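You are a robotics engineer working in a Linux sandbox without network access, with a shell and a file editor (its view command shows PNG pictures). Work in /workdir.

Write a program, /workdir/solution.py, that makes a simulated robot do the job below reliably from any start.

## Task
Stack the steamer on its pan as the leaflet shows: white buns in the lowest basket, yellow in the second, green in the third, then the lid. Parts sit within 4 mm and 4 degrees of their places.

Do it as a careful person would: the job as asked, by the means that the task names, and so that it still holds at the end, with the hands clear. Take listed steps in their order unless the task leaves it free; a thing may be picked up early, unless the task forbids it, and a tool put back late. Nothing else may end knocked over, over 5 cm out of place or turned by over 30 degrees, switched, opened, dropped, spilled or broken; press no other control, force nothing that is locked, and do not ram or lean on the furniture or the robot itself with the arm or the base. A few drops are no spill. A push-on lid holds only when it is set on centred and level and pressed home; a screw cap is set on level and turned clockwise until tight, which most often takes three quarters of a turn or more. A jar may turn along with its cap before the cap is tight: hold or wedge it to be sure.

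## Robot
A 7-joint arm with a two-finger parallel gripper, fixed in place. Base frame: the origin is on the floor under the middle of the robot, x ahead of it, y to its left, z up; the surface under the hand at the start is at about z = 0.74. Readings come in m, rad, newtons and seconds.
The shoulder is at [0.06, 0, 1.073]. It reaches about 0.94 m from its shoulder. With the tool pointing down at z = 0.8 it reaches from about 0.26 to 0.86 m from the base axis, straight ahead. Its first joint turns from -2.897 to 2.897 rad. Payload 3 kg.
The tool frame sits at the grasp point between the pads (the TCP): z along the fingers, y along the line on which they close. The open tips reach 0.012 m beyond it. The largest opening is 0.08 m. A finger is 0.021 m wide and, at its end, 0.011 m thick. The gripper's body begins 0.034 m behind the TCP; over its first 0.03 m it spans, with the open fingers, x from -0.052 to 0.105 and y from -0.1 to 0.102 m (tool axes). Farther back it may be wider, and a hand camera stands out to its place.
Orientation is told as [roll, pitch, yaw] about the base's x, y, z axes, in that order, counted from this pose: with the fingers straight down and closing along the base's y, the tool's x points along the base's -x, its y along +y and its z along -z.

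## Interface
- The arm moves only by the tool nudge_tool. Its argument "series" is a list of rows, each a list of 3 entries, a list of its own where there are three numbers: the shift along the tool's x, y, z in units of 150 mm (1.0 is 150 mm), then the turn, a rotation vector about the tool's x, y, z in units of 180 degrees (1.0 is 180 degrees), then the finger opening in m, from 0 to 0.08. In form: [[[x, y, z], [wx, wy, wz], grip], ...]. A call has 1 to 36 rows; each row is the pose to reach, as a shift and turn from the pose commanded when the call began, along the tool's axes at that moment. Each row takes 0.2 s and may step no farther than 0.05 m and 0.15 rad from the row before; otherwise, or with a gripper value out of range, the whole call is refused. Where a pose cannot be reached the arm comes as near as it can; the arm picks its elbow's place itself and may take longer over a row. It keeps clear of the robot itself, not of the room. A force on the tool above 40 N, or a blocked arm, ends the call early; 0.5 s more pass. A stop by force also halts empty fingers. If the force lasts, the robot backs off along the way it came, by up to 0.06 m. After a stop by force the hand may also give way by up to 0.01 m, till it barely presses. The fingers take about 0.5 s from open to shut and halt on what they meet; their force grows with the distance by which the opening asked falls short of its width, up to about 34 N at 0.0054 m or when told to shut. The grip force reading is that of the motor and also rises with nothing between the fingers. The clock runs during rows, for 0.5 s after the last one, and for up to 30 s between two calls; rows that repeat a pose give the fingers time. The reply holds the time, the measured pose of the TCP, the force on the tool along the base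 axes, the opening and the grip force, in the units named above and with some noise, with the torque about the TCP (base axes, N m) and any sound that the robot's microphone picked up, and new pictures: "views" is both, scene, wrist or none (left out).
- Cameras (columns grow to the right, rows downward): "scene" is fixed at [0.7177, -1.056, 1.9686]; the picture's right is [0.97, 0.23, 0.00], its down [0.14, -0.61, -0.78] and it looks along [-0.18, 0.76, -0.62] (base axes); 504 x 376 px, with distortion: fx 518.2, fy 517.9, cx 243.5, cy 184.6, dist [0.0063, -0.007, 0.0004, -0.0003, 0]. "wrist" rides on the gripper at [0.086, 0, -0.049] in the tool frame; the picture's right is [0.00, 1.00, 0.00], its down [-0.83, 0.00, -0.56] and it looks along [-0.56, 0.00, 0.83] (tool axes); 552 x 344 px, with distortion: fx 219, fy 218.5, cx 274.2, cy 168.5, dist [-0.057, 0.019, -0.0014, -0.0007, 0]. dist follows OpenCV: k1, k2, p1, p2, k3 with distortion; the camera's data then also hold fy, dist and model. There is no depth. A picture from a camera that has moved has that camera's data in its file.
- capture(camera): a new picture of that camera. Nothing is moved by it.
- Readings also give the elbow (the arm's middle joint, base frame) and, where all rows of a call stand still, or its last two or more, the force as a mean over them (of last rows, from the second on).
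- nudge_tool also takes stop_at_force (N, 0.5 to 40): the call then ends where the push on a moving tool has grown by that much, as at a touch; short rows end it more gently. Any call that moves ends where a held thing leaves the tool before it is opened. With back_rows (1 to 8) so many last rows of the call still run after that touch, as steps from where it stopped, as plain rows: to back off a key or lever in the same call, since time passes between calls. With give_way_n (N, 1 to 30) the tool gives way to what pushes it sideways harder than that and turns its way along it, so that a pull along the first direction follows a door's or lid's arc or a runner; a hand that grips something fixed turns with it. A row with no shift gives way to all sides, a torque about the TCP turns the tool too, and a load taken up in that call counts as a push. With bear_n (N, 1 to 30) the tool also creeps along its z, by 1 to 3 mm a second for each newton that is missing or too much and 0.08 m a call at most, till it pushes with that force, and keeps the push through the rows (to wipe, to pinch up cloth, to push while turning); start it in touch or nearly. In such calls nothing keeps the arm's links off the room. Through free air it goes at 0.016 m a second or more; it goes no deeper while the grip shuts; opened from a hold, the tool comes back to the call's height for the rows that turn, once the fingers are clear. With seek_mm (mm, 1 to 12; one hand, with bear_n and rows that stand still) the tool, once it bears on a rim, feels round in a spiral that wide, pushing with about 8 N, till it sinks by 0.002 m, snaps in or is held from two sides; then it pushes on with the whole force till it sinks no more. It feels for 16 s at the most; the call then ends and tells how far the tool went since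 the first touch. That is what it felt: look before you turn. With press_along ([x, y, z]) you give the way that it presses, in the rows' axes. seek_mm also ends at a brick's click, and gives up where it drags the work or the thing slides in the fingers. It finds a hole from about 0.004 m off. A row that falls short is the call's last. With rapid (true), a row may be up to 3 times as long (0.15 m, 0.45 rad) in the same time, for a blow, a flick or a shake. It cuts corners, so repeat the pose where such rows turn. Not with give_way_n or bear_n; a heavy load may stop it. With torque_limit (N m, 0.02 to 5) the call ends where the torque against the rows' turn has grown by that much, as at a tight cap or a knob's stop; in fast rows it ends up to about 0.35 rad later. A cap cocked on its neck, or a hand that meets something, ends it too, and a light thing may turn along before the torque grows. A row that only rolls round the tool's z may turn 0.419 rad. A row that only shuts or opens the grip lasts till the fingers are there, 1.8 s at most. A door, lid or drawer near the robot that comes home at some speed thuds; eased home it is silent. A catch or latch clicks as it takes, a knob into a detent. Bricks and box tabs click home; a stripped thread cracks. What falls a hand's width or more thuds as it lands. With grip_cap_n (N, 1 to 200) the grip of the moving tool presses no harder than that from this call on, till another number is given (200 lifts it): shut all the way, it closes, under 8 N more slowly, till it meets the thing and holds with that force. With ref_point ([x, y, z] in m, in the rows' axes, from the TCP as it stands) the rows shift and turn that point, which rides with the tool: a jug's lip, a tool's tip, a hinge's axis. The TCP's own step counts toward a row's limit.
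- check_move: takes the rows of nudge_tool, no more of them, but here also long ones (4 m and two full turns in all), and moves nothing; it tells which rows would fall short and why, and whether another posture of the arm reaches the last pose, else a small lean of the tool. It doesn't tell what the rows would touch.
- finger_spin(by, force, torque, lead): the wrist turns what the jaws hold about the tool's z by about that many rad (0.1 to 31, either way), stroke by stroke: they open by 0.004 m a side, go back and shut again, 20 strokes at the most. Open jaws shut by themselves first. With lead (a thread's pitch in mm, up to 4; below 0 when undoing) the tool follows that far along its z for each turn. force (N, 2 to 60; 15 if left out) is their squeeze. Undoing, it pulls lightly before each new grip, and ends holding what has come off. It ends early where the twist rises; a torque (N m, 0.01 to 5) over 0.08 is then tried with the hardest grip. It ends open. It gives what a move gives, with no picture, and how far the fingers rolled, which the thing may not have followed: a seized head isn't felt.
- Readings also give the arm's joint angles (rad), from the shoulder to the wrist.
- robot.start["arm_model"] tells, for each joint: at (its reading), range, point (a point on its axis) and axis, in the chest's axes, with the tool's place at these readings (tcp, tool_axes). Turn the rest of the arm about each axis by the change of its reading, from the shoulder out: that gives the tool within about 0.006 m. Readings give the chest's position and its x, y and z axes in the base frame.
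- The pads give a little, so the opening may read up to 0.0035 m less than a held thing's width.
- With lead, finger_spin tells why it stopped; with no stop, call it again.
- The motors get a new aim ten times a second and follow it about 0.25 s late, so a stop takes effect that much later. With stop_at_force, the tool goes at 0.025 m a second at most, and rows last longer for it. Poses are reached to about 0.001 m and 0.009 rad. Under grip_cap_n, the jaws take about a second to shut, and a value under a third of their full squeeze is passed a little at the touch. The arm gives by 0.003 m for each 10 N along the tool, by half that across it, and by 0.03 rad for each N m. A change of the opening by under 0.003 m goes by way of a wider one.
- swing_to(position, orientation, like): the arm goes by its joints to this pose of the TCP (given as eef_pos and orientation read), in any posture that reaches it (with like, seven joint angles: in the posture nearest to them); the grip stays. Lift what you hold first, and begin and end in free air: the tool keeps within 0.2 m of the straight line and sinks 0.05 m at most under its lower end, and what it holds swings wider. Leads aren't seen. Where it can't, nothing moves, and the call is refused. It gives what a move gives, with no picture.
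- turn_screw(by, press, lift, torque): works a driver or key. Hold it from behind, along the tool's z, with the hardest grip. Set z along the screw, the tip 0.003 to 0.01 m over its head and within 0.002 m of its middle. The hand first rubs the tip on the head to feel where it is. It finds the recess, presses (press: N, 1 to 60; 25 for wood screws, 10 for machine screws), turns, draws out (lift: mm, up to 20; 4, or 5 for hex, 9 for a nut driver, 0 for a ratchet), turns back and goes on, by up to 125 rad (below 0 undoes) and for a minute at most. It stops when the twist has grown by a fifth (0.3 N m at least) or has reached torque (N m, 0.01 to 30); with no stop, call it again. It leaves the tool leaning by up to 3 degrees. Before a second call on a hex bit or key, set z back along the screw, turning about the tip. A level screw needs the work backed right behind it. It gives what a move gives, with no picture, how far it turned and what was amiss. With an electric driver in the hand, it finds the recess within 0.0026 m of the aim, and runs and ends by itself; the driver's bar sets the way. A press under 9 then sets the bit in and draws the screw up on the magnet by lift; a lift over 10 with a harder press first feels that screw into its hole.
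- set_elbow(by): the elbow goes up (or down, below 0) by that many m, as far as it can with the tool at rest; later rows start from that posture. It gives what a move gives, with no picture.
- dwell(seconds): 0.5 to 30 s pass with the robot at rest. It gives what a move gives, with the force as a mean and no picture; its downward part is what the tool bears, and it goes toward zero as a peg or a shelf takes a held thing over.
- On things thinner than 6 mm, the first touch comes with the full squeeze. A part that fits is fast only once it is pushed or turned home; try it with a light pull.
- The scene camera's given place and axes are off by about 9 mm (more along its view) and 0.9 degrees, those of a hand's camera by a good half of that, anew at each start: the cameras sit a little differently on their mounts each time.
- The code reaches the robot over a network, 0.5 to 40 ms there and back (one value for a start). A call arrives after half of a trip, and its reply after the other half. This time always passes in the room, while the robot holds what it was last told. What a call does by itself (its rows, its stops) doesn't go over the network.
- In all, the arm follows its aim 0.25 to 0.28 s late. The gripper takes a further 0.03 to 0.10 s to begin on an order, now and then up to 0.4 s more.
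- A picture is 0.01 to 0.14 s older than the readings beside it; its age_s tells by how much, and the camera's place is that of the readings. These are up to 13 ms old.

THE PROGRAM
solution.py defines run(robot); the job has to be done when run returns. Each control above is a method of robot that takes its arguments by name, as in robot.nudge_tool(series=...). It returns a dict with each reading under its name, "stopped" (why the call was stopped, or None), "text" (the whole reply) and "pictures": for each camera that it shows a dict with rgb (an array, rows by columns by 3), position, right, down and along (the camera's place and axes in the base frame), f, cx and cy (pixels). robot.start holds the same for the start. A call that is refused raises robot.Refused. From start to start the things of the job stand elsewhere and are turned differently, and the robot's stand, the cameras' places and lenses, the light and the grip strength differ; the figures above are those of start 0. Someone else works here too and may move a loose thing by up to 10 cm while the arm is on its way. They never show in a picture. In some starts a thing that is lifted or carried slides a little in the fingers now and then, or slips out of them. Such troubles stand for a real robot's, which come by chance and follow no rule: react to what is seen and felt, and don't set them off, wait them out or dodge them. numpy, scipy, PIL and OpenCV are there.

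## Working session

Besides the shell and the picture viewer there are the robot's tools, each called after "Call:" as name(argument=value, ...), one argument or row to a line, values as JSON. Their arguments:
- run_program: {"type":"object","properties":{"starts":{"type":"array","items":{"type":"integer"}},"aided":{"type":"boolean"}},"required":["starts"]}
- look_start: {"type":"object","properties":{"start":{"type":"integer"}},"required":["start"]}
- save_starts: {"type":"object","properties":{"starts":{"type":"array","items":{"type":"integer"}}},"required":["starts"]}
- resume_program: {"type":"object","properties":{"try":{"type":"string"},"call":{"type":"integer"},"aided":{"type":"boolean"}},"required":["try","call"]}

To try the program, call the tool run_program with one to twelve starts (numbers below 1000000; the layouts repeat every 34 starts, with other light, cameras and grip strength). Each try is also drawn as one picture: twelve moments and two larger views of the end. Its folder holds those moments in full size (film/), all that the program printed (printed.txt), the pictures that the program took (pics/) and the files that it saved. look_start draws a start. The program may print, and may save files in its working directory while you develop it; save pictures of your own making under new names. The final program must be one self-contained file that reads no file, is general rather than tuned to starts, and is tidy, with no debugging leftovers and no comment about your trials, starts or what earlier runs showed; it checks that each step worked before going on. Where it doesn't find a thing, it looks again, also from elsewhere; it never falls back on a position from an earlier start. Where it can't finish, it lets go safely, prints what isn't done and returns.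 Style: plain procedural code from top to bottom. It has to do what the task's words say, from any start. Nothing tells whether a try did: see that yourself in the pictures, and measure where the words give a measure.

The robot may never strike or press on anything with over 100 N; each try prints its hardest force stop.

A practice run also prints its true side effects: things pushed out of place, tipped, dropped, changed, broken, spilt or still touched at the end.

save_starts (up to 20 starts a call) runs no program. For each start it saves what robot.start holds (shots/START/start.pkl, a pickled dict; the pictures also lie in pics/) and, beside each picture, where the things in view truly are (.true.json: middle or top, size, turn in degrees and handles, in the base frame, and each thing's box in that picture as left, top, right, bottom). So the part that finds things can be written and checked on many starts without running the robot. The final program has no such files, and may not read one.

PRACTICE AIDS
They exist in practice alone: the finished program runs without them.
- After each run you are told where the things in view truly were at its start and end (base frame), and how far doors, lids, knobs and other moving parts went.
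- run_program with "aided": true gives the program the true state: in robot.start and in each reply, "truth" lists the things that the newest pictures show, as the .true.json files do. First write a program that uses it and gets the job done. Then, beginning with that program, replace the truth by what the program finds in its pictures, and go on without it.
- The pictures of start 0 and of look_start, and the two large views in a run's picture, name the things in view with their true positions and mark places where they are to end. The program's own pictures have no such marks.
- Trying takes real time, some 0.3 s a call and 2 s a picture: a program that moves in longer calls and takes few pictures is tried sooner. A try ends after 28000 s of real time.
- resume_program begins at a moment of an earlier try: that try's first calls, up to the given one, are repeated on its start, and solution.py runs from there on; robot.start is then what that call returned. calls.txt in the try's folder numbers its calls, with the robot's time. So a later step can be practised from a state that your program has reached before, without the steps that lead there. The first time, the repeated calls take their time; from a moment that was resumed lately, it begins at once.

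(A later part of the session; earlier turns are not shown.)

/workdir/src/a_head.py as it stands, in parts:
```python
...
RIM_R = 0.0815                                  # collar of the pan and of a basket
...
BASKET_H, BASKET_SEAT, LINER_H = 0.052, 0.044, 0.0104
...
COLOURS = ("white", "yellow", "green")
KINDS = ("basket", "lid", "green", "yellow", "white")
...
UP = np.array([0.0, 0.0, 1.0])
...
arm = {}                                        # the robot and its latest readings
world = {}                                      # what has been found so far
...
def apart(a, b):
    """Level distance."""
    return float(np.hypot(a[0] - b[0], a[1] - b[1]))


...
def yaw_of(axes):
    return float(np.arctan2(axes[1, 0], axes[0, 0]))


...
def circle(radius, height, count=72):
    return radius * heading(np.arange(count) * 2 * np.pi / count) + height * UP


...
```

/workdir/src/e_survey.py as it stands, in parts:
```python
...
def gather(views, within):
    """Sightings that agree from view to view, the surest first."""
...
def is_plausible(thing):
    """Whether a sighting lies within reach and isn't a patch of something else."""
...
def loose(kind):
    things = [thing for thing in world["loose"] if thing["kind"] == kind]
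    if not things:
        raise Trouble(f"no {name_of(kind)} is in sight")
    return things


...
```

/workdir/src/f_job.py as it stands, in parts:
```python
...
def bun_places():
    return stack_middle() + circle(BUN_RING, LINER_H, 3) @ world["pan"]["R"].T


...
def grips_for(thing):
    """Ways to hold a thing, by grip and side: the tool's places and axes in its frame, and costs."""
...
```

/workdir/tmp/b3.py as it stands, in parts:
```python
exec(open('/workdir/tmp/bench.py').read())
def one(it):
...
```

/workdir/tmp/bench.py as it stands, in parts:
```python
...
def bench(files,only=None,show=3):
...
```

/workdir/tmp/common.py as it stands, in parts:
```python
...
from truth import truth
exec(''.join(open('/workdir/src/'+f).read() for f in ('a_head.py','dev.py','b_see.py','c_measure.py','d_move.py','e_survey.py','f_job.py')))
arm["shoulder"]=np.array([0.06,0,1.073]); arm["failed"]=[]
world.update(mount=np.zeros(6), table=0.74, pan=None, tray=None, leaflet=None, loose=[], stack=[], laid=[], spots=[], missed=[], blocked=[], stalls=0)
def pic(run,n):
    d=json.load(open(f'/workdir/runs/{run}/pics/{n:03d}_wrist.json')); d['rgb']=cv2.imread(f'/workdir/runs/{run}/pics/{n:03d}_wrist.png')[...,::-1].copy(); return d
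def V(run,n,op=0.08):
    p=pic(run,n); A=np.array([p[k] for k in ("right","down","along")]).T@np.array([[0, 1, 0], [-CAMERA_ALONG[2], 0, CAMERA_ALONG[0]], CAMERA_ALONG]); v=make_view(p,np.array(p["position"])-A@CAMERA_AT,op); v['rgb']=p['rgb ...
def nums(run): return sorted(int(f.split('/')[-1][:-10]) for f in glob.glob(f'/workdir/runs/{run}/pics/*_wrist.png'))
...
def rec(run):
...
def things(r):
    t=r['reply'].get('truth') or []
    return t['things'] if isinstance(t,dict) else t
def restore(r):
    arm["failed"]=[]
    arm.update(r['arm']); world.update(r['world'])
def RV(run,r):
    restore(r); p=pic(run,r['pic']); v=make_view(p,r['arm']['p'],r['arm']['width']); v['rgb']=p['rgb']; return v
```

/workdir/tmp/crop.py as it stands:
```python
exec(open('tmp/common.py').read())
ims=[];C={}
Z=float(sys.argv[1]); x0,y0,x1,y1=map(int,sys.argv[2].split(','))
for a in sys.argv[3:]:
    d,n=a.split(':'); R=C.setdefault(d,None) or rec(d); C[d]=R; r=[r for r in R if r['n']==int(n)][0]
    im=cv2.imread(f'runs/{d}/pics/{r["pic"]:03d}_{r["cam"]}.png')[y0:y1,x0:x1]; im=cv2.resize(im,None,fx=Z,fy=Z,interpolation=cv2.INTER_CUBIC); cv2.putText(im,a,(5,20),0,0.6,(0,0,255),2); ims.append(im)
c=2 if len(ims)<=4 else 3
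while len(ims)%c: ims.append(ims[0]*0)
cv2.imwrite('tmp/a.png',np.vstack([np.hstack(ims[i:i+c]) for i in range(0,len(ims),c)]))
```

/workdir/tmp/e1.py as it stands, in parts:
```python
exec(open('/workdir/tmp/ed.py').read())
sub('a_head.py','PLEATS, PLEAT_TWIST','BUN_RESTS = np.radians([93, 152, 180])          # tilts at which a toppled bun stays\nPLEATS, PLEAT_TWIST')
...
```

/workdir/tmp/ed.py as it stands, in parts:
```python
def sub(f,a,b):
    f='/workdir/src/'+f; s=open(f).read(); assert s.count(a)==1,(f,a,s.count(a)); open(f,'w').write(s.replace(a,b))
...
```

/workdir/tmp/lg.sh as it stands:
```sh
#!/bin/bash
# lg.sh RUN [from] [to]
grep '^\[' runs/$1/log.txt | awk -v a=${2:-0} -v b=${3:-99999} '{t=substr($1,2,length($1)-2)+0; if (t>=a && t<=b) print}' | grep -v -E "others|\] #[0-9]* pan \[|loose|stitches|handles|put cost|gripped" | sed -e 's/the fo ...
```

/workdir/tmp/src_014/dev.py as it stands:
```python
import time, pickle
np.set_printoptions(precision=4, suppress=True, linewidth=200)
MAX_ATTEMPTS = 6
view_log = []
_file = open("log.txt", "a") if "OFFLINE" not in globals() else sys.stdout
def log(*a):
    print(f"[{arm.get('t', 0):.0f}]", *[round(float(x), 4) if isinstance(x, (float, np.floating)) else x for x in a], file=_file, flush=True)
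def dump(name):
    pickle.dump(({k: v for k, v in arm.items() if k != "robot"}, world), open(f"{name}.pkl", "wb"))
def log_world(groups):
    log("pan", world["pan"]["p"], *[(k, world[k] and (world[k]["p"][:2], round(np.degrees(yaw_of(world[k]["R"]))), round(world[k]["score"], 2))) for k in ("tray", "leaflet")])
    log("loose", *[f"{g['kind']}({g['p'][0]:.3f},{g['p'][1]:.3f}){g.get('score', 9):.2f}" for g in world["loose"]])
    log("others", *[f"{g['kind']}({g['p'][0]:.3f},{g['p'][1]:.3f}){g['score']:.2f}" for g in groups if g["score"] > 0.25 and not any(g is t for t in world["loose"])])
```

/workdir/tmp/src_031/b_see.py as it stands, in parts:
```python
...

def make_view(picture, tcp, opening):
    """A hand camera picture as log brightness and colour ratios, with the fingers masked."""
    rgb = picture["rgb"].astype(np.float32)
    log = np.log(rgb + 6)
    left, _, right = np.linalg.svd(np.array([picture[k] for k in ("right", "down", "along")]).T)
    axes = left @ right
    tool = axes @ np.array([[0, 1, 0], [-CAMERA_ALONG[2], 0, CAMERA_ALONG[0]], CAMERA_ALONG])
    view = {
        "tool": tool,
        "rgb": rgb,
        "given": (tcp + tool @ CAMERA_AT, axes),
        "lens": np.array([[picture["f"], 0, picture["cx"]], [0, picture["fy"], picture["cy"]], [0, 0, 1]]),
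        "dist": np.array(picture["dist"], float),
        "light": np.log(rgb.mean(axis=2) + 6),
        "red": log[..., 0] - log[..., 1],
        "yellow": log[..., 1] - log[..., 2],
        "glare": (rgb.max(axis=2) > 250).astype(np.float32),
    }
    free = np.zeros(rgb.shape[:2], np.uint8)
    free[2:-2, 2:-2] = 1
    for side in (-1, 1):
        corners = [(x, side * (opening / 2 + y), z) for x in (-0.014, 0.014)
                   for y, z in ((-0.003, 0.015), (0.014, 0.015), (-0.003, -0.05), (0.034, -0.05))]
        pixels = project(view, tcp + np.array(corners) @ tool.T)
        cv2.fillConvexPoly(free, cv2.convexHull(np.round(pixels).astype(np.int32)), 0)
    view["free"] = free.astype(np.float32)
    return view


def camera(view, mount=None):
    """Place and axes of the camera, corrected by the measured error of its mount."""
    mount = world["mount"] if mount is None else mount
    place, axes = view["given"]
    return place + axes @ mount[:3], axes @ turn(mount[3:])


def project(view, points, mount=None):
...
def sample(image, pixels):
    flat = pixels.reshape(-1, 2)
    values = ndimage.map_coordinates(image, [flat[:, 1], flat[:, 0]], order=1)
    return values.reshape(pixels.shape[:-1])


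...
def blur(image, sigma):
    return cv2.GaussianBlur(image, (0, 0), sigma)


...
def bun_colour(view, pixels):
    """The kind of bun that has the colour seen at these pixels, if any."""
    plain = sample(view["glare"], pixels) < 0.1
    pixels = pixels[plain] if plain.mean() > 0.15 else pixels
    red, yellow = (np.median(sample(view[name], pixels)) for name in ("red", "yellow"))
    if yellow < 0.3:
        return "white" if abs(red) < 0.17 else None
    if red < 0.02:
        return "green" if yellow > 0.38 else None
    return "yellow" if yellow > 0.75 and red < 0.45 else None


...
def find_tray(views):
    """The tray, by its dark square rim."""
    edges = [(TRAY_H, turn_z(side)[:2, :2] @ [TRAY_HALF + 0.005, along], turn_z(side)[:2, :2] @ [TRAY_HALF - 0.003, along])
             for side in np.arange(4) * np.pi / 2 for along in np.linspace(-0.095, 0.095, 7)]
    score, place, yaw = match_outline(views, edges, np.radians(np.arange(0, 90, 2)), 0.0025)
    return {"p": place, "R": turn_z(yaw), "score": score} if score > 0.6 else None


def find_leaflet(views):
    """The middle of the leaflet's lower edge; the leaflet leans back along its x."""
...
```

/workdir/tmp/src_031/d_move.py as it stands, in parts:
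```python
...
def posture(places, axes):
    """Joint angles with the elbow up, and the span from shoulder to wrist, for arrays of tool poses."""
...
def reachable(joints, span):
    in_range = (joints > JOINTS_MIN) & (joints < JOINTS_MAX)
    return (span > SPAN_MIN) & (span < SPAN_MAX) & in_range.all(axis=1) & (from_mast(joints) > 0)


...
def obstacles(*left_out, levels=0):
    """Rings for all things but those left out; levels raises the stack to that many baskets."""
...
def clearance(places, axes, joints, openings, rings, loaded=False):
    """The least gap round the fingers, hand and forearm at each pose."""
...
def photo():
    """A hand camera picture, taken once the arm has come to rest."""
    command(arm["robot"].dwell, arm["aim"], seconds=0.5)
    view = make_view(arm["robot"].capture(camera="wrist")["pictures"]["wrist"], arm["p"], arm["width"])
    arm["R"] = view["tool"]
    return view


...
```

View /workdir/tmp/a.png

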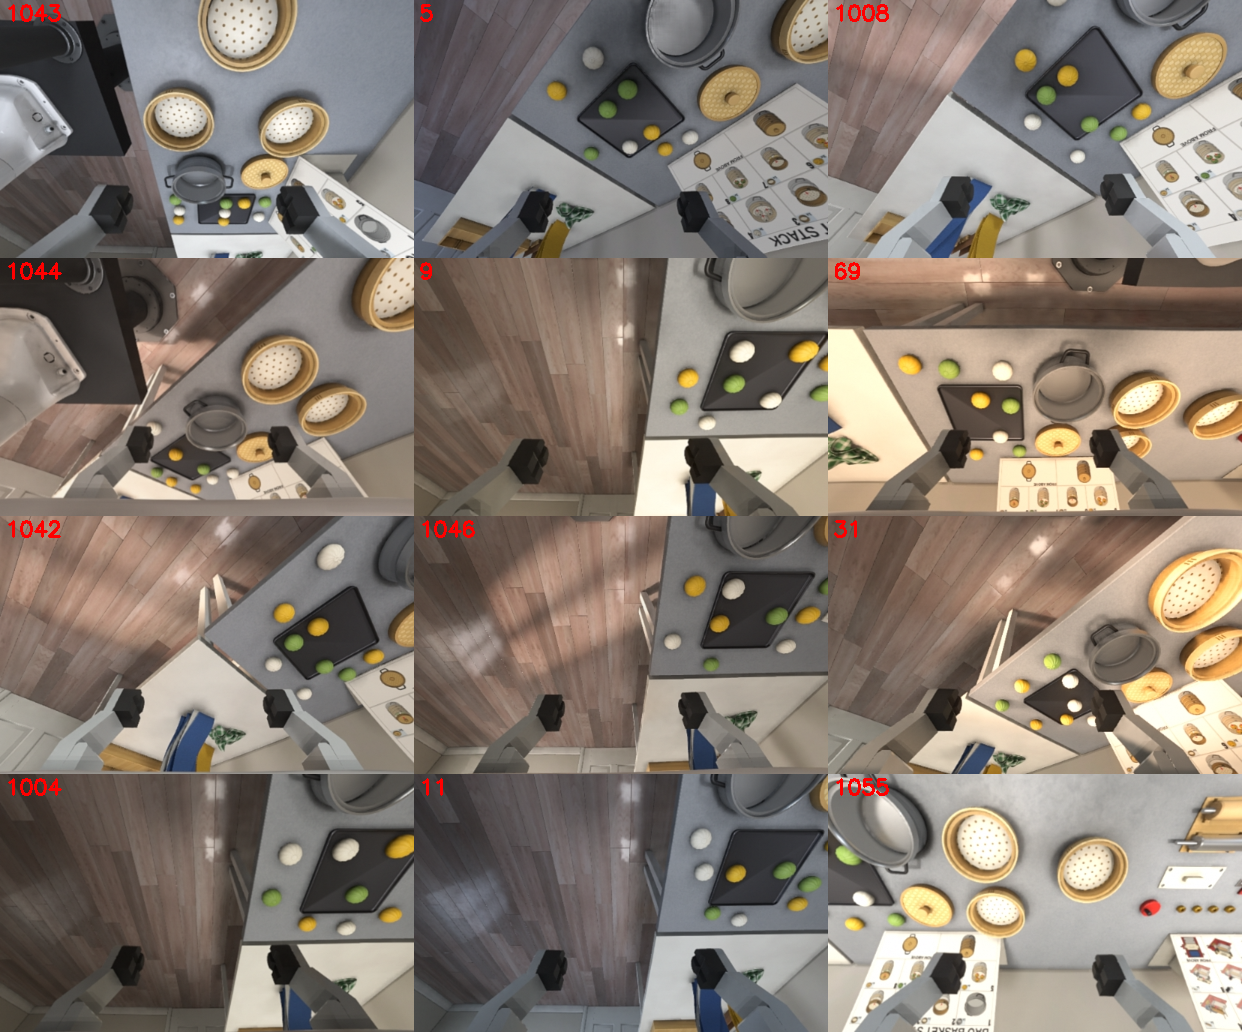

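```bash
cd /workdir; cat > tmp/cast2.py <<'E'
exec(open('/workdir/tmp/common.py').read())
import multiprocessing
def one(run):
    R=[r for r in rec(run) if r['name']=='capture' and r.get('cam')=='wrist']; est=[]; out={}
    for r in R:
        if 'view_from' in r['by'] and len(est)<8:
            v=RV(run,r); ok=(v['free']>0)&(v['glare']<.5)&(v['light']>3.6)
            est.append([np.percentile(blur(v[k],2)[ok],q) for q in (25,50) for k in ('red','yellow')])
        elif 'view_from' not in r['by'] and things(r):
            v=RV(run,r)
            for t in things(r):
                c=np.array(t['centre']); n=t['name']
                if not n.endswith('bun') or np.linalg.norm(c-camera(v)[0])>.2: continue
                if c[2]>.8 and world['stack'] and abs(c[2]-world['stack'][-1]['p'][2]-.026)>.01: continue
                if c[2]>.8 and 'inspect_buns' not in r['by']: continue
                px=project(v,c-.005*UP+circle(.011,0,16))
                if sample(v['free'],px).min()<.9: continue
                plain=sample(v['glare'],px)<.1; px=px[plain] if plain.mean()>.15 else px
                out.setdefault(n.split()[0]+('/in' if c[2]>.8 else ''),[]).append([np.median(sample(v[k],px)) for k in ('red','yellow')])
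    return run,np.array(est),out
runs=sorted(d.split('/')[-1] for p in sys.argv[1:] for d in glob.glob(f'/workdir/runs/{p}*'))
with multiprocessing.Pool(2) as pool: res=pool.map(one,runs)
for run,est,out in res:
    print(run,'first',est[0].round(2),'range25',np.ptp(est[:,:2],axis=0).round(2),'med25',np.median(est[:,:2],axis=0).round(2),' '.join(f"{k}{np.median(out[k],axis=0).round(2)}" for k in ('white','white/in') if k in out))
for name,f in (('raw',lambda e:0),('first25',lambda e:e[0,:2]),('first50',lambda e:e[0,2:]),('med25',lambda e:np.median(e[:,:2],axis=0))):
    print(name)
    for k in ('white','white/in','yellow','yellow/in','green','green/in'):
        A=np.concatenate([np.array(out[k])-f(est) for run,est,out in res if k in out]); print(f'  {k:9s}',len(A),np.percentile(A[:,0],[0,2,50,98,100]).round(2),np.percentile(A[:,1],[0,2,50,98,100]).round(2))
E
python3 tmp/cast2.py 022 031 033
```

```text
022_start0 first [ 0.   -0.02  0.02  0.02] range25 [0.01 0.01] med25 [ 0.   -0.02] white[0.05 0.08] white/in[0.04 0.08]
022_start31 first [0.1  0.1  0.14 0.13] range25 [0.01 0.01] med25 [0.1 0.1] 
022_start36 first [-0.02 -0.01  0.01  0.01] range25 [0.01 0.02] med25 [-0.02 -0.  ] white[0.01 0.07] white/in[0.02 0.08]
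022_start38 first [0.05 0.05 0.14 0.09] range25 [0.02 0.03] med25 [0.04 0.04] white[0.08 0.14] white/in[0.08 0.13]
022_start46 first [0.02 0.03 0.04 0.06] range25 [0.02 0.04] med25 [0.02 0.03] white[0.08 0.16] white/in[0.06 0.13]
022_start55 first [-0.   -0.03  0.04 -0.  ] range25 [0.05 0.04] med25 [-0.01 -0.03] white[0.02 0.06] white/in[0.02 0.06]
031_start65 first [ 0.01 -0.04  0.03 -0.02] range25 [0.03 0.03] med25 [ 0.01 -0.04] white[0.07 0.08] white/in[0.06 0.06]
031_start70 first [0.04 0.04 0.06 0.05] range25 [0.01 0.01] med25 [0.04 0.04] white[0.08 0.13] white/in[0.09 0.15]
031_start77 first [0.02 0.02 0.1  0.05] range25 [0.03 0.05] med25 [0.   0.01] white[0.04 0.12] white/in[0.07 0.12]
031_start80 first [0.02 0.05 0.06 0.08] range25 [0.09 0.06] med25 [0.02 0.04] white[0.07 0.15] white/in[0.07 0.14]
031_start83 first [ 0.02 -0.01  0.04  0.01] range25 [0.01 0.03] med25 [ 0.02 -0.01] white[0.05 0.07] white/in[0.06 0.08]
031_start97 first [-0.01  0.01  0.01  0.05] range25 [0.01 0.01] med25 [-0.01 -0.  ] white[0.03 0.11] white/in[0.04 0.11]
033_start104 first [-0.04 -0.04 -0.02 -0.02] range25 [0.04 0.03] med25 [-0.03 -0.03] white[0.02 0.08] white/in[0.02 0.08]
033_start69 first [0.14 0.13 0.18 0.16] range25 [0.02 0.  ] med25 [0.13 0.13] white[0.15 0.23] white/in[0.17 0.24]
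033_start71 first [0.05 0.   0.08 0.02] range25 [0.02 0.03] med25 [0.05 0.02] white[0.07 0.09] white/in[0.09 0.11]
033_start73 first [ 0.02 -0.02  0.08  0.  ] range25 [0.08 0.02] med25 [ 0.   -0.02] white[0.04 0.06] white/in[0.06 0.09]
033_start74 first [0.06 0.04 0.13 0.08] range25 [0.08 0.05] med25 [0.05 0.03] white[0.1  0.14] white/in[0.08 0.12]
033_start75 first [ 0.02 -0.03  0.06  0.01] range25 [0.01 0.02] med25 [ 0.01 -0.04] white[0.05 0.06] white/in[0.06 0.08]
raw
  white     131 [0.   0.   0.05 0.16 0.17] [0.04 0.04 0.09 0.23 0.24]
  white/in  154 [0.   0.   0.06 0.17 0.18] [0.   0.04 0.11 0.24 0.25]
  yellow    189 [0.05 0.1  0.26 0.39 0.41] [0.1  0.78 1.11 1.39 1.49]
  yellow/in 169 [0.14 0.15 0.26 0.31 0.32] [1.01 1.05 1.2  1.33 1.4 ]
  green     180 [-0.23 -0.23 -0.17 -0.04  0.01] [0.03 0.52 0.62 0.77 0.84]
  green/in  108 [-0.22 -0.22 -0.17 -0.13 -0.12] [0.59 0.6  0.65 0.74 0.79]
first25
  white     131 [-0.02  0.01  0.03  0.07  0.08] [-0.01  0.07  0.1   0.15  0.17]
  white/in  154 [-0.14 -0.13  0.04  0.06  0.07] [-0.02  0.03  0.1   0.13  0.14]
  yellow    189 [0.01 0.08 0.23 0.28 0.29] [0.07 0.8  1.11 1.28 1.44]
  yellow/in 169 [0.13 0.17 0.24 0.28 0.28] [1.02 1.08 1.2  1.31 1.36]
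  green     180 [-0.22 -0.21 -0.18 -0.13 -0.01] [0.   0.53 0.63 0.71 0.74]
  green/in  108 [-0.22 -0.22 -0.18 -0.16 -0.14] [0.61 0.61 0.67 0.71 0.74]
first50
  white     131 [-0.07 -0.06  0.    0.05  0.06] [-0.04  0.04  0.07  0.12  0.16]
  white/in  154 [-0.18 -0.18  0.    0.04  0.05] [-0.05  0.01  0.07  0.11  0.12]
  yellow    189 [-0.04  0.03  0.2   0.26  0.27] [0.04 0.78 1.08 1.26 1.41]
  yellow/in 169 [0.11 0.13 0.22 0.26 0.26] [1.   1.05 1.18 1.28 1.32]
  green     180 [-0.3  -0.29 -0.21 -0.16 -0.03] [-0.03  0.51  0.6   0.68  0.72]
  green/in  108 [-0.3  -0.3  -0.21 -0.18 -0.18] [0.57 0.58 0.64 0.69 0.71]
med25
  white     131 [-0.02  0.01  0.04  0.07  0.08] [0.   0.06 0.1  0.15 0.17]
  white/in  154 [-0.13 -0.12  0.04  0.07  0.07] [-0.01  0.03  0.1   0.13  0.15]
  yellow    189 [0.02 0.09 0.24 0.28 0.3 ] [0.07 0.8  1.11 1.29 1.45]
  yellow/in 169 [0.13 0.17 0.24 0.28 0.29] [1.02 1.09 1.21 1.31 1.36]
  green     180 [-0.22 -0.21 -0.18 -0.12 -0.01] [0.   0.52 0.63 0.71 0.74]
  green/in  108 [-0.21 -0.2  -0.18 -0.16 -0.14] [0.6  0.61 0.67 0.72 0.75]
```

```bash
cd /workdir; python3 - <<'E'
exec(open('tmp/ed.py').read())
sub('b_see.py','''def make_view(picture, tcp, opening):
    """A hand camera picture as log brightness and colour ratios, with the fingers masked."""
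    rgb = picture["rgb"].astype(np.float32)
''','''def white_balance(picture):
    """Gains that take out the colour cast of a picture from above, in which the least warm parts are grey."""
    rgb = blur(picture["rgb"].astype(np.float32), 2)
    red, green, blue = rgb[(rgb.max(axis=2) < 245) & (rgb.mean(axis=2) > 30)].T + 1
    return np.float32([np.percentile(green / red, 75), 1, np.percentile(green / blue, 25)])


def make_view(picture, tcp, opening):
    """A hand camera picture as log brightness and colour ratios, with the fingers masked."""
    rgb = picture["rgb"].astype(np.float32) * world["gains"]
''')
sub('b_see.py','''        "glare": (rgb.max(axis=2) > 250).astype(np.float32),''','''        "glare": (picture["rgb"].max(axis=2) > 250).astype(np.float32),''')
sub('b_see.py','''    if yellow < 0.3:
        return "white" if abs(red) < 0.17 else None
    if red < 0.02:
        return "green" if yellow > 0.38 else None
    return "yellow" if yellow > 0.75 and red < 0.45 else None
''','''    if yellow < 0.28:
        return "white" if -0.22 < red < 0.14 else None
    if red < -0.07:
        return "green" if yellow > 0.35 else None
    return "yellow" if yellow > 0.72 and red < 0.45 else None
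''')
sub('d_move.py','''    view = make_view(arm["robot"].capture(camera="wrist")["pictures"]["wrist"], arm["p"], arm["width"])
''','''    picture = arm["robot"].capture(camera="wrist")["pictures"]["wrist"]
    if "gains" not in world:
        world["gains"] = white_balance(picture)
    view = make_view(picture, arm["p"], arm["width"])
''')
s=open('tmp/common.py').read()
s=s.replace('''def pic(run,n):
    d=''','''GAINS={}; world['gains']=np.ones(3,np.float32)
def pic(run,n):
    if run not in GAINS:
        first=[k for k in nums(run) if k>0][0]; GAINS[run]=white_balance({'rgb':cv2.imread(f'/workdir/runs/{run}/pics/{first:03d}_wrist.png')[...,::-1]})
    world['gains']=GAINS[run]
    d=''').replace("; v['rgb']=p['rgb']; return v","; return v")
open('tmp/common.py','w').write(s)
s=open('tmp/bench.py').read().replace("; v['rgb']=p['rgb']; return v","; return v"); open('tmp/bench.py','w').write(s)
E
cat > tmp/surv.py <<'E'
"""replay the surveys of recorded runs with the present code and compare with the truth"""
exec(open('/workdir/tmp/common.py').read())
import multiprocessing
def log(*a): pass
def one(run):
    R=rec(run); caps=[r for r in R if r['name']=='capture' and r.get('cam')=='wrist']
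    groups=[]; 
    for r in caps:
        if 'sweep' in r['by']:
            if not groups or groups[-1] is None: groups.append([])
            groups[-1].append(r)
        elif groups and groups[-1] is not None: groups.append(None)
    groups=[g[-7:] for g in groups if g and len(g)>=7]; out=[]
    good=[r for r in caps if r['world']['mount'].any()]
    if not good: return run,[]
    for g in groups[:3]:
        views=[]
        for r in g:
            v=RV(run,r)
            if world["stack"]:
                o=np.r_[world["pan"]["p"]+circle(RIM_R,0),world["stack"][-1]["p"]+circle(RIM_R+0.003,BASKET_H)]
                cv2.fillConvexPoly(v["free"],cv2.convexHull(np.round(project(v,o)).astype(np.int32)),0)
            views.append(v)
        world.update(mount=good[0]['world']['mount'],table=good[0]['world']['table'],missed=[])
        T={}
        for r in g:
            for t in things(r):
                k=next((k for k in KINDS+('pan',) if k in t['name'].split()[:2] and (k not in COLOURS or t['name'].endswith('bun'))),None)
                if k and t['centre'][2]<.79 and not (k=='pan' and world['stack']): T[k,tuple(np.round(t['centre'],2))]=np.array(t['centre'])
        G=gather(views,.014); low={}; used=[]
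        for (k,_),c in T.items():
            m=[x for x in G if x['kind']==k and apart(x['p'],c)<.015]; used+=m
            low[k]=min(low.get(k,9),max([x['score'] for x in m],default=0))
        tray,leaf=find_tray(views),find_leaflet(views); world.update(leaflet=leaf,loose=[])
        false=[(x['kind'],round(x['score'],2),x['p'][:2].round(2).tolist()) for x in G if not any(x is u for u in used) and x['kind']!='pan' and is_plausible(x) and x['score']>.2 and all(apart(x['p'],c)>.085 for (k,_),c in T.items() if k in ('basket','lid'))]
        out.append(f"{g[-1]['n']} "+' '.join(f"{k[0]}{low[k]:.2f}" for k in KINDS+('pan',) if k in low)+f" T{tray and round(tray['score'],2)} L{leaf and round(leaf['score'],2)} {false or ''}")
    return run,out
runs=sorted(d.split('/')[-1] for p in sys.argv[1:] for d in glob.glob(f'/workdir/runs/{p}*'))
with multiprocessing.Pool(2) as pool:
    for run,out in pool.imap(one,runs):
        for o in out: print(run,o)
E
time python3 tmp/surv.py 022_start31 022_start0 031 033
```

```text
022_start0 16 b0.80 l1.00 g1.00 y1.00 w0.53 p0.75 T0.94 L0.82 [('white', 0.37, [-0.14, 0.93])]
022_start31 16 b0.52 l0.88 g1.00 y1.00 w1.00 p0.77 T0.95 L0.93 [('white', 0.29, [0.53, -0.29]), ('white', 0.27, [0.15, 0.65]), ('white', 0.26, [0.44, -0.2]), ('white', 0.24, [0.45, -0.17])]
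031_start65 25 b0.57 l1.00 g1.00 y1.00 w0.99 p0.78 T0.94 L0.84 [('yellow', 0.31, [0.12, 0.81]), ('white', 0.28, [0.44, -0.2]), ('white', 0.25, [0.52, -0.29])]
031_start70 24 b0.59 l1.00 g1.00 y1.00 w1.00 p0.75 T0.97 L0.88 [('white', 0.27, [0.45, 0.16]), ('white', 0.2, [0.57, 0.16])]
031_start70 305 b0.59 l1.00 g1.00 T0.98 L0.89 
031_start70 341 b0.56 l1.00 g1.00 T0.99 L0.88 [('white', 0.26, [0.74, 0.09]), ('white', 0.26, [0.59, 0.09]), ('white', 0.25, [0.45, 0.13]), ('white', 0.21, [0.6, 0.13])]
031_start77 25 b0.56 l1.00 g1.00 y1.00 w0.99 p0.69 T0.97 L0.91 [('white', 0.24, [-0.45, 0.4])]
031_start77 265 b0.80 l1.00 g1.00 y1.00 T0.97 L0.9 
031_start77 303 b0.55 l1.00 g1.00 y1.00 T0.99 L0.9 [('white', 0.21, [0.74, 0.1])]
031_start80 24 b0.57 l0.99 g1.00 y1.00 w0.97 p0.70 T0.96 L0.93 [('white', 0.23, [-0.45, 0.51])]
031_start83 24 b0.28 l1.00 g1.00 y1.00 w0.95 p0.65 T0.97 L0.88 [('yellow', 0.27, [0.61, 0.58])]
031_start97 25 b0.40 l1.00 g1.00 y1.00 w0.71 p0.78 T0.92 L0.88 
033_start104 24 b0.60 l1.00 g1.00 y1.00 w1.00 p0.73 T0.97 L0.84 [('white', 0.23, [0.58, 0.15]), ('white', 0.23, [0.46, 0.16]), ('white', 0.2, [0.73, 0.15])]
033_start104 289 b0.61 l1.00 g1.00 T0.97 L0.88 
033_start104 327 b0.53 l1.00 g1.00 T0.98 L0.87 [('white', 0.31, [0.59, 0.1]), ('white', 0.3, [0.74, 0.1]), ('white', 0.28, [0.45, 0.14]), ('white', 0.22, [0.6, 0.13])]
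033_start69 24 b0.50 l0.93 g1.00 y1.00 w0.82 p0.73 T0.96 L0.77 [('white', 0.27, [0.14, -0.53])]
033_start69 192 b0.54 l0.33 g1.00 y1.00 w0.84 T0.96 L0.77 
033_start69 285 b0.44 l0.00 g1.00 y1.00 T0.97 L0.76 [('white', 0.26, [0.14, -0.4]), ('white', 0.24, [0.09, -0.68]), ('white', 0.23, [0.09, -0.53])]
033_start71 30 b0.84 l1.00 g1.00 y1.00 w1.00 p0.71 T0.94 L0.94 [('white', 0.23, [0.0, 0.86]), ('white', 0.22, [0.86, 0.23])]
033_start71 122 b0.86 l1.00 g1.00 y1.00 w1.00 p0.74 T0.93 L0.94 [('white', 0.4, [0.0, 0.86])]
033_start71 191 b0.85 l1.00 g1.00 y1.00 w1.00 T0.93 L0.94 
033_start73 30 b0.60 l1.00 g1.00 y1.00 w1.00 p0.72 T0.95 L0.97 [('white', 0.23, [-0.08, 0.72]), ('white', 0.23, [0.04, 0.75]), ('white', 0.22, [-0.03, 0.82])]
033_start73 148 b0.91 l1.00 g1.00 y1.00 w1.00 T0.93 L0.95 [('white', 0.36, [-0.07, 0.72]), ('yellow', 0.22, [0.77, 0.22]), ('white', 0.22, [0.04, 0.75])]
033_start73 274 b0.85 l1.00 g1.00 y1.00 T0.94 L0.95 [('white', 0.24, [0.04, 0.75])]
033_start74 31 b0.58 l1.00 g1.00 y1.00 w1.00 p0.74 T0.95 L0.93 [('white', 0.26, [0.04, 0.75]), ('white', 0.22, [0.61, 0.66]), ('white', 0.22, [-0.1, 0.74])]
033_start74 123 b0.59 l1.00 g1.00 y1.00 w1.00 p0.68 T0.94 L0.93 [('white', 0.26, [-0.09, 0.73]), ('white', 0.25, [0.04, 0.75])]
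033_start74 170 b0.58 l1.00 g1.00 y1.00 w1.00 p0.65 T0.94 L0.94 [('white', 0.33, [0.04, 0.75]), ('yellow', 0.3, [0.03, 0.92]), ('white', 0.23, [-0.03, 0.82])]
033_start75 24 b0.86 l1.00 g0.67 y0.67 w0.67 p0.72 T0.91 L0.94 [('white', 0.22, [0.07, 0.65])]
033_start75 117 b0.82 l0.99 g0.33 y0.33 w0.67 p0.73 T0.92 L0.95 
033_start75 242 b0.84 l1.00 g0.67 y1.00 w1.00 T0.93 L0.94 
real	4m23.824s
user	7m35.778s
sys	0m53.408s
```

```bash
cd /workdir; W=130 tmp/lg.sh 033_start69 402 1000 | grep -v -E "closed|touch|held|grip " | head -40; grep loose runs/033_start69/log.txt | sed -n '4,6p' | cut -c1-250
```

```text
[402] #263 inspect white [ 0.4152 -0.2485 0.8123] 0.0011 [(0.68, 0.46), (0.65, 0.47), (0.0, 0.46, 0.0, 152, -90)]
[402] #263 inspect white [ 0.364 -0.2109 0.8123] 0.0009 [(0.68, 0.46), (0.65, 0.47), (0.0, 0.46, 0.0, 152, -90)]
[445] #289 TROUBLE the white bun is not where it was
[454] #294 inspect white [ 0.4157 -0.2485 0.8123] 0.0009 [(0.79, 0.53), (0.0, 0.5, 0.0, 0, 0)]
[495] #319 TROUBLE the white bun is not where it was
[504] #324 inspect white [ 0.4157 -0.2484 0.8123] 0.0009 [(0.69, 0.51), (0.82, 0.49), (0.78, 0.56)]
[504] #324 inspect white [ 0.3575 -0.2757 0.8123] 0.0013 [(0.69, 0.51), (0.82, 0.49), (0.78, 0.56)]
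[504] #324 inspect white [ 0.3635 -0.2109 0.8123] 0.0009 [(0.69, 0.51), (0.82, 0.49), (0.78, 0.56)]
[561] #357 seen basket [ 0.6179 -0.0266 0.7402] moved [-0.0001 -0.0002 0.0001] [(0.78, 0.56)]
[578] #368 TROUBLE test drop of basket
[586] #373 stray (array([-0.0048, -0.0099, 0.0049]), np.float64(8.083367977413937))
[590] #376 seen basket [ 0.3746 -0.2547 0.8509] moved [ 0.0002 -0. 0.0001] [(0.78, 0.56)]
[600] #381 aside 0.4996 [ 0.5465 -0.013 0.7399] 0.0
[623] #398 inspect white [ 0.4157 -0.2486 0.8123] 0.0009 [(0.69, 0.45), (0.67, 0.47), (0.0, 0.49, 0.0, 152, -90)]
[623] #398 inspect white [ 0.3646 -0.2114 0.8123] 0.001 [(0.69, 0.45), (0.67, 0.47), (0.0, 0.49, 0.0, 152, -90)]
[665] #424 TROUBLE the white bun is not where it was
[675] #429 inspect white [ 0.3578 -0.2757 0.8123] 0.0011 [(0.69, 0.49), (0.64, 0.47), (0.78, 0.56)]
[675] #429 inspect white [ 0.4155 -0.2486 0.8123] 0.0008 [(0.69, 0.49), (0.64, 0.47), (0.78, 0.56)]
[675] #429 inspect white [ 0.3638 -0.2113 0.8123] 0.0007 [(0.69, 0.49), (0.64, 0.47), (0.78, 0.56)]
[731] #461 seen basket [ 0.5459 -0.0141 0.7397] moved [-0.0003 -0.0004 -0.0002] [(0.78, 0.56)]
[763] #481 placed basket [ 0.0002 -0.0008 0.0001] 0.0956
[770] #485 seen yellow [ 0.4299 -0.465 0.7439] moved [ 0.0012 -0.0006 0. ] [(1.0, 0.43)]
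[781] #492 aside 2.0769 [ 0.5697 -0.0289 0.7399] 0.0
[802] #506 seen yellow [ 0.5704 -0.028 0.7399] moved [0.0007 0.0009 0. ] [(1.0, 0.45)]
[814] #513 aside 2.0634 [ 0.5697 -0.0289 0.7399] 0.0
[831] #525 seen yellow [ 0.5694 -0.028 0.7399] moved [-0.0003 0.0009 0. ] [(1.0, 0.42)]
[842] #532 aside 2.0687 [ 0.5697 -0.0289 0.7399] 0.0
[860] #544 seen yellow [ 0.57 -0.0287 0.7399] moved [0.0003 0.0002 0. ] [(1.0, 0.43)]
[871] #551 aside 2.0672 [ 0.5697 -0.0289 0.7399] 0.0
[889] #563 seen yellow [ 0.5695 -0.03 0.7399] moved [-0.0002 -0.0011 0. ] [(1.0, 0.39)]
[900] #570 aside 2.0177 [ 0.5697 -0.0289 0.7399] 0.0
[918] #582 seen yellow [ 0.57 -0.0296 0.7399] moved [ 0.0003 -0.0007 0. ] [(1.0, 0.37)]
[929] #589 aside 2.0182 [ 0.5697 -0.0289 0.7399] 0.0
[947] #601 seen yellow [ 0.5707 -0.0288 0.7399] moved [0.001 0.0001 0. ] [(1.0, 0.35)]
[958] #608 aside 2.0171 [ 0.5697 -0.0289 0.7399] 0.0
[428] #285 loose basket(0.618,-0.027)0.91 basket(0.485,0.214)0.44 lid(0.610,-0.242)0.97 green(0.338,-0.525)1.00 green(0.450,-0.385)1.00 green(0.664,-0.371)1.00 yellow(0.429,-0.464)1.00 yellow(0.325,-0.615)1.00 yellow(0.686,-0.526)1.00 white(0.142,-0.
[479] #315 loose basket(0.618,-0.027)0.95 basket(0.484,0.216)0.56 lid(0.610,-0.241)0.96 green(0.449,-0.385)1.00 green(0.338,-0.525)1.00 green(0.665,-0.371)1.00 yellow(0.428,-0.464)1.00 yellow(0.325,-0.616)1.00 yellow(0.686,-0.526)1.00 white(0.152,-0.
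[527] #345 loose basket(0.617,-0.025)0.95 basket(0.482,0.218)0.64 lid(0.610,-0.241)0.96 green(0.450,-0.384)1.00 green(0.338,-0.525)1.00 green(0.665,-0.370)1.00 yellow(0.429,-0.464)1.00 yellow(0.326,-0.615)1.00 yellow(0.687,-0.526)1.00
```

```bash
cd /workdir; python3 - <<'E'
exec(open('tmp/ed.py').read())
sub('b_see.py','''    rgb = picture["rgb"].astype(np.float32) * world["gains"]
    log = np.log(rgb + 6)
''','''    raw = picture["rgb"].astype(np.float32)
    rgb = raw * world["gains"]
    glare = np.clip((raw.max(axis=2) - 243) / 12, 0, 1)
    logs = np.log(rgb + glare[..., None] * (raw - rgb) + 6)
''')
sub('b_see.py','''        "red": log[..., 0] - log[..., 1],
        "yellow": log[..., 1] - log[..., 2],
        "glare": (picture["rgb"].max(axis=2) > 250).astype(np.float32),''','''        "red": logs[..., 0] - logs[..., 1],
        "yellow": logs[..., 1] - logs[..., 2],
        "glare": glare,''')
sub('b_see.py','''plain = sample(view["glare"], pixels) < 0.1''','''plain = sample(view["glare"], pixels) < 0.3''')
sub('b_see.py','''"white" if -0.22 < red < 0.14''','''"white" if abs(red) < 0.16''')
E
python3 tmp/surv.py 033_start69 022_start31; grep -E "grip |put cost" runs/033_start69/log.txt | tail -12 | head -4;  python3 - <<'E'
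exec(open('/workdir/tmp/common.py').read())
R=rec('033_start69'); r=[r for r in R if r['n']==525][0]; restore(r)
print([(t['kind'],t['p'].round(3)) for t in world['loose']+world['stack']+world['laid']]); print(bun_places(), np.degrees(yaw_of(world['pan']['R'])))
bun=min(loose('yellow'),key=lambda t:apart(t['p'],world['stack'][-1]['p'])); goal=bun_places()[0]
offsets,axes,base=grips_for(bun); rings=obstacles(bun); pose=world['pan']['R']
P,A=goal+offsets@pose.T,pose@axes; j,s=posture(P,A); g=clearance(P,A,j,[.052],rings); ok=reachable(j,s)
i=np.argsort(-g*ok)[:5]; print(g[i].round(4),offsets[i].round(4),ok.mean())
E
```

```text
022_start31 16 b0.61 l0.98 g1.00 y1.00 w1.00 p0.77 T0.95 L0.93 [('white', 0.29, [0.53, -0.29]), ('white', 0.27, [0.15, 0.65]), ('white', 0.26, [0.44, -0.2]), ('white', 0.24, [0.45, -0.17])]
033_start69 24 b0.56 l1.00 g1.00 y1.00 w0.82 p0.73 T0.96 L0.77 [('white', 0.27, [0.14, -0.53])]
033_start69 192 b0.65 l1.00 g1.00 y1.00 w0.84 T0.96 L0.77 
033_start69 285 b0.47 l1.00 g1.00 y1.00 T0.97 L0.76 [('white', 0.26, [0.14, -0.4]), ('white', 0.24, [0.09, -0.68]), ('white', 0.23, [0.09, -0.53])]
[799] #503 grip yellow 10.6879 [0.001  0.0059 0.018 ] 80.0 0.0 0.066
[814] #513 put cost inf
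[828] #522 grip yellow 10.6862 [-0.001  -0.0059  0.018 ] 80.0 0.0 0.066
[842] #532 put cost inf
[('basket', array([0.484, 0.215, 0.74 ])), ('lid', array([ 0.61 , -0.242,  0.74 ])), ('green', array([ 0.449, -0.385,  0.744])), ('green', array([ 0.338, -0.525,  0.74 ])), ('green', array([ 0.665, -0.371,  0.74 ])), ('yellow', array([ 0.325, -0.615,  0.74 ])), ('yellow', array([ 0.687, -0.526,  0.74 ])), ('yellow', array([ 0.57 , -0.029,  0.74 ])), ('basket', array([ 0.38 , -0.245,  0.802])), ('basket', array([ 0.38 , -0.246,  0.846])), ('white', array([ 0.358, -0.276,  0.812])), ('white', array([ 0.415, -0.249,  0.812])), ('white', array([ 0.364, -0.211,  0.812]))]
[[ 0.4157 -0.248   0.8563]
 [ 0.3636 -0.2122  0.8563]
 [ 0.3587 -0.2752  0.8563]] -4.50000000000004
[0.0058 0.0051 0.0047 0.0047 0.0036] [[-0.0074  0.      0.0243]
 [-0.0071  0.      0.0213]
 [-0.006   0.      0.025 ]
 [-0.006   0.      0.022 ]
 [-0.0049  0.      0.0225]] 0.7800925925925926
```

```bash
cd /workdir; W=140 tmp/lg.sh 033_start74 115 420 | head -40; python3 tmp/crop.py 2 130,0,420,250 $(python3 - <<'E'
exec(open('/workdir/tmp/common.py').read())
R=rec('033_start74'); print(' '.join([f"033_start74:{r['n']}" for r in R if r['name']=='capture' and r['cam']=='wrist' and 'inspect_buns' in r['by']][:1]+[f"033_start74:{r['n']}" for r in R if r['name']=='capture' and r['cam']=='wrist' and 'find_stray' in r['by']][:2]+[f"033_start74:{r['n']}" for r in R if r['name']=='capture' and r['cam']=='wrist' and 'creep' in r['by']][:1]))
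E
)
```

```text
[115] #67 closed 0.0114 [-0.0004 -0. 0.0007]
[118] #69 PLAN {'made': 1, ('basket', 0): (array([ 0.0082, -0.0001, 0. ]), 0.03400979681323327), ('lid', 3): (array([-0.0048, 0.0108, 0. ]),
[124] #75 TROUBLE test drop of basket
[133] #80 stray (array([0.0087, 0.0011, 0.0043]), np.float64(5.673080569890119))
[133] #80 grip basket 0.4888 [-0.0411 -0.0615 0.039 ] 146.25 0.0 0.036
[136] #83 seen basket [0.4468 0.1651 0.8061] moved [-0. -0.0001 -0.0002] []
[142] #86 closed 0.0115 [-0. -0.0006 -0.0003]
[146] #88 aside 0.4893 [0.2831 0.3106 0.74 ] 0.0
[152] #93 held basket [ 0.0002 -0.0003 0.0006] [-0.5764 0.3391 -0.0178]
[159] #97 touch [0. 0.0002 0.0004]
[221] #133 grip basket 1.7857 [-0.0144 0.0726 0.039 ] 11.25 0.0 0.036
[223] #136 seen basket [0.2831 0.3114 0.7397] moved [-0.0004 0.0006 -0.0003] []
[228] #140 stopped stopped in row 5: as much as was asked; the commanded pos [0.3079 0.3815 0.804 ] [0.5, -0.1, 0.6] 4
[229] #143 stopped stopped in row 3: as much as was asked; the commanded pos [0.3078 0.3816 0.8041] [0.3, -0.3, 0.9] 4
[229] #143 TROUBLE the fingers met something on the way to the basket
[236] #148 stray None
[301] #187 grip basket 2.1274 [0.0411 0.0615 0.039 ] 146.25 0.0 0.036
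[304] #190 seen basket [0.3337 0.3016 0.7399] moved [-0.0005 0.0002 0. ] []
[310] #193 closed 0.0113 [ 0.0004 -0.0008 0.0003]
[317] #199 held basket [-0.0005 0.0006 -0.0002] [ 0.1784 -0.0239 0.1918]
[324] #203 touch [-0.0003 -0.0002 0.0011]
[334] #210 placed basket [-0. 0.0001 0.0002] 0.2484
[334] #210 grip white 6.3681 [ 0.003 -0.0052 0.022 ] -60.0 0.0 0.066
[344] #215 seen white [0.5833 0.0953 0.744 ] moved [0.0002 0.0018 0. ] [(0.99, 0.45)]
[351] #218 closed 0.0459 [-0.0002 0.0005 -0.0003]
[364] #229 TROUBLE test drop of white
[372] #234 inspect white [0.4722 0.1901 0.8124] 0.0067 [(0.93, 0.46), (0.44, 0.21, 0.6, 93, -45)]
[394] #255 TROUBLE the fingers have no room round the white bun
[416] #261 inspect white [0.4723 0.1899 0.8124] 0.0066 [(0.97, 0.47), (0.39, 0.13, 0.5, 93, -75)]
```

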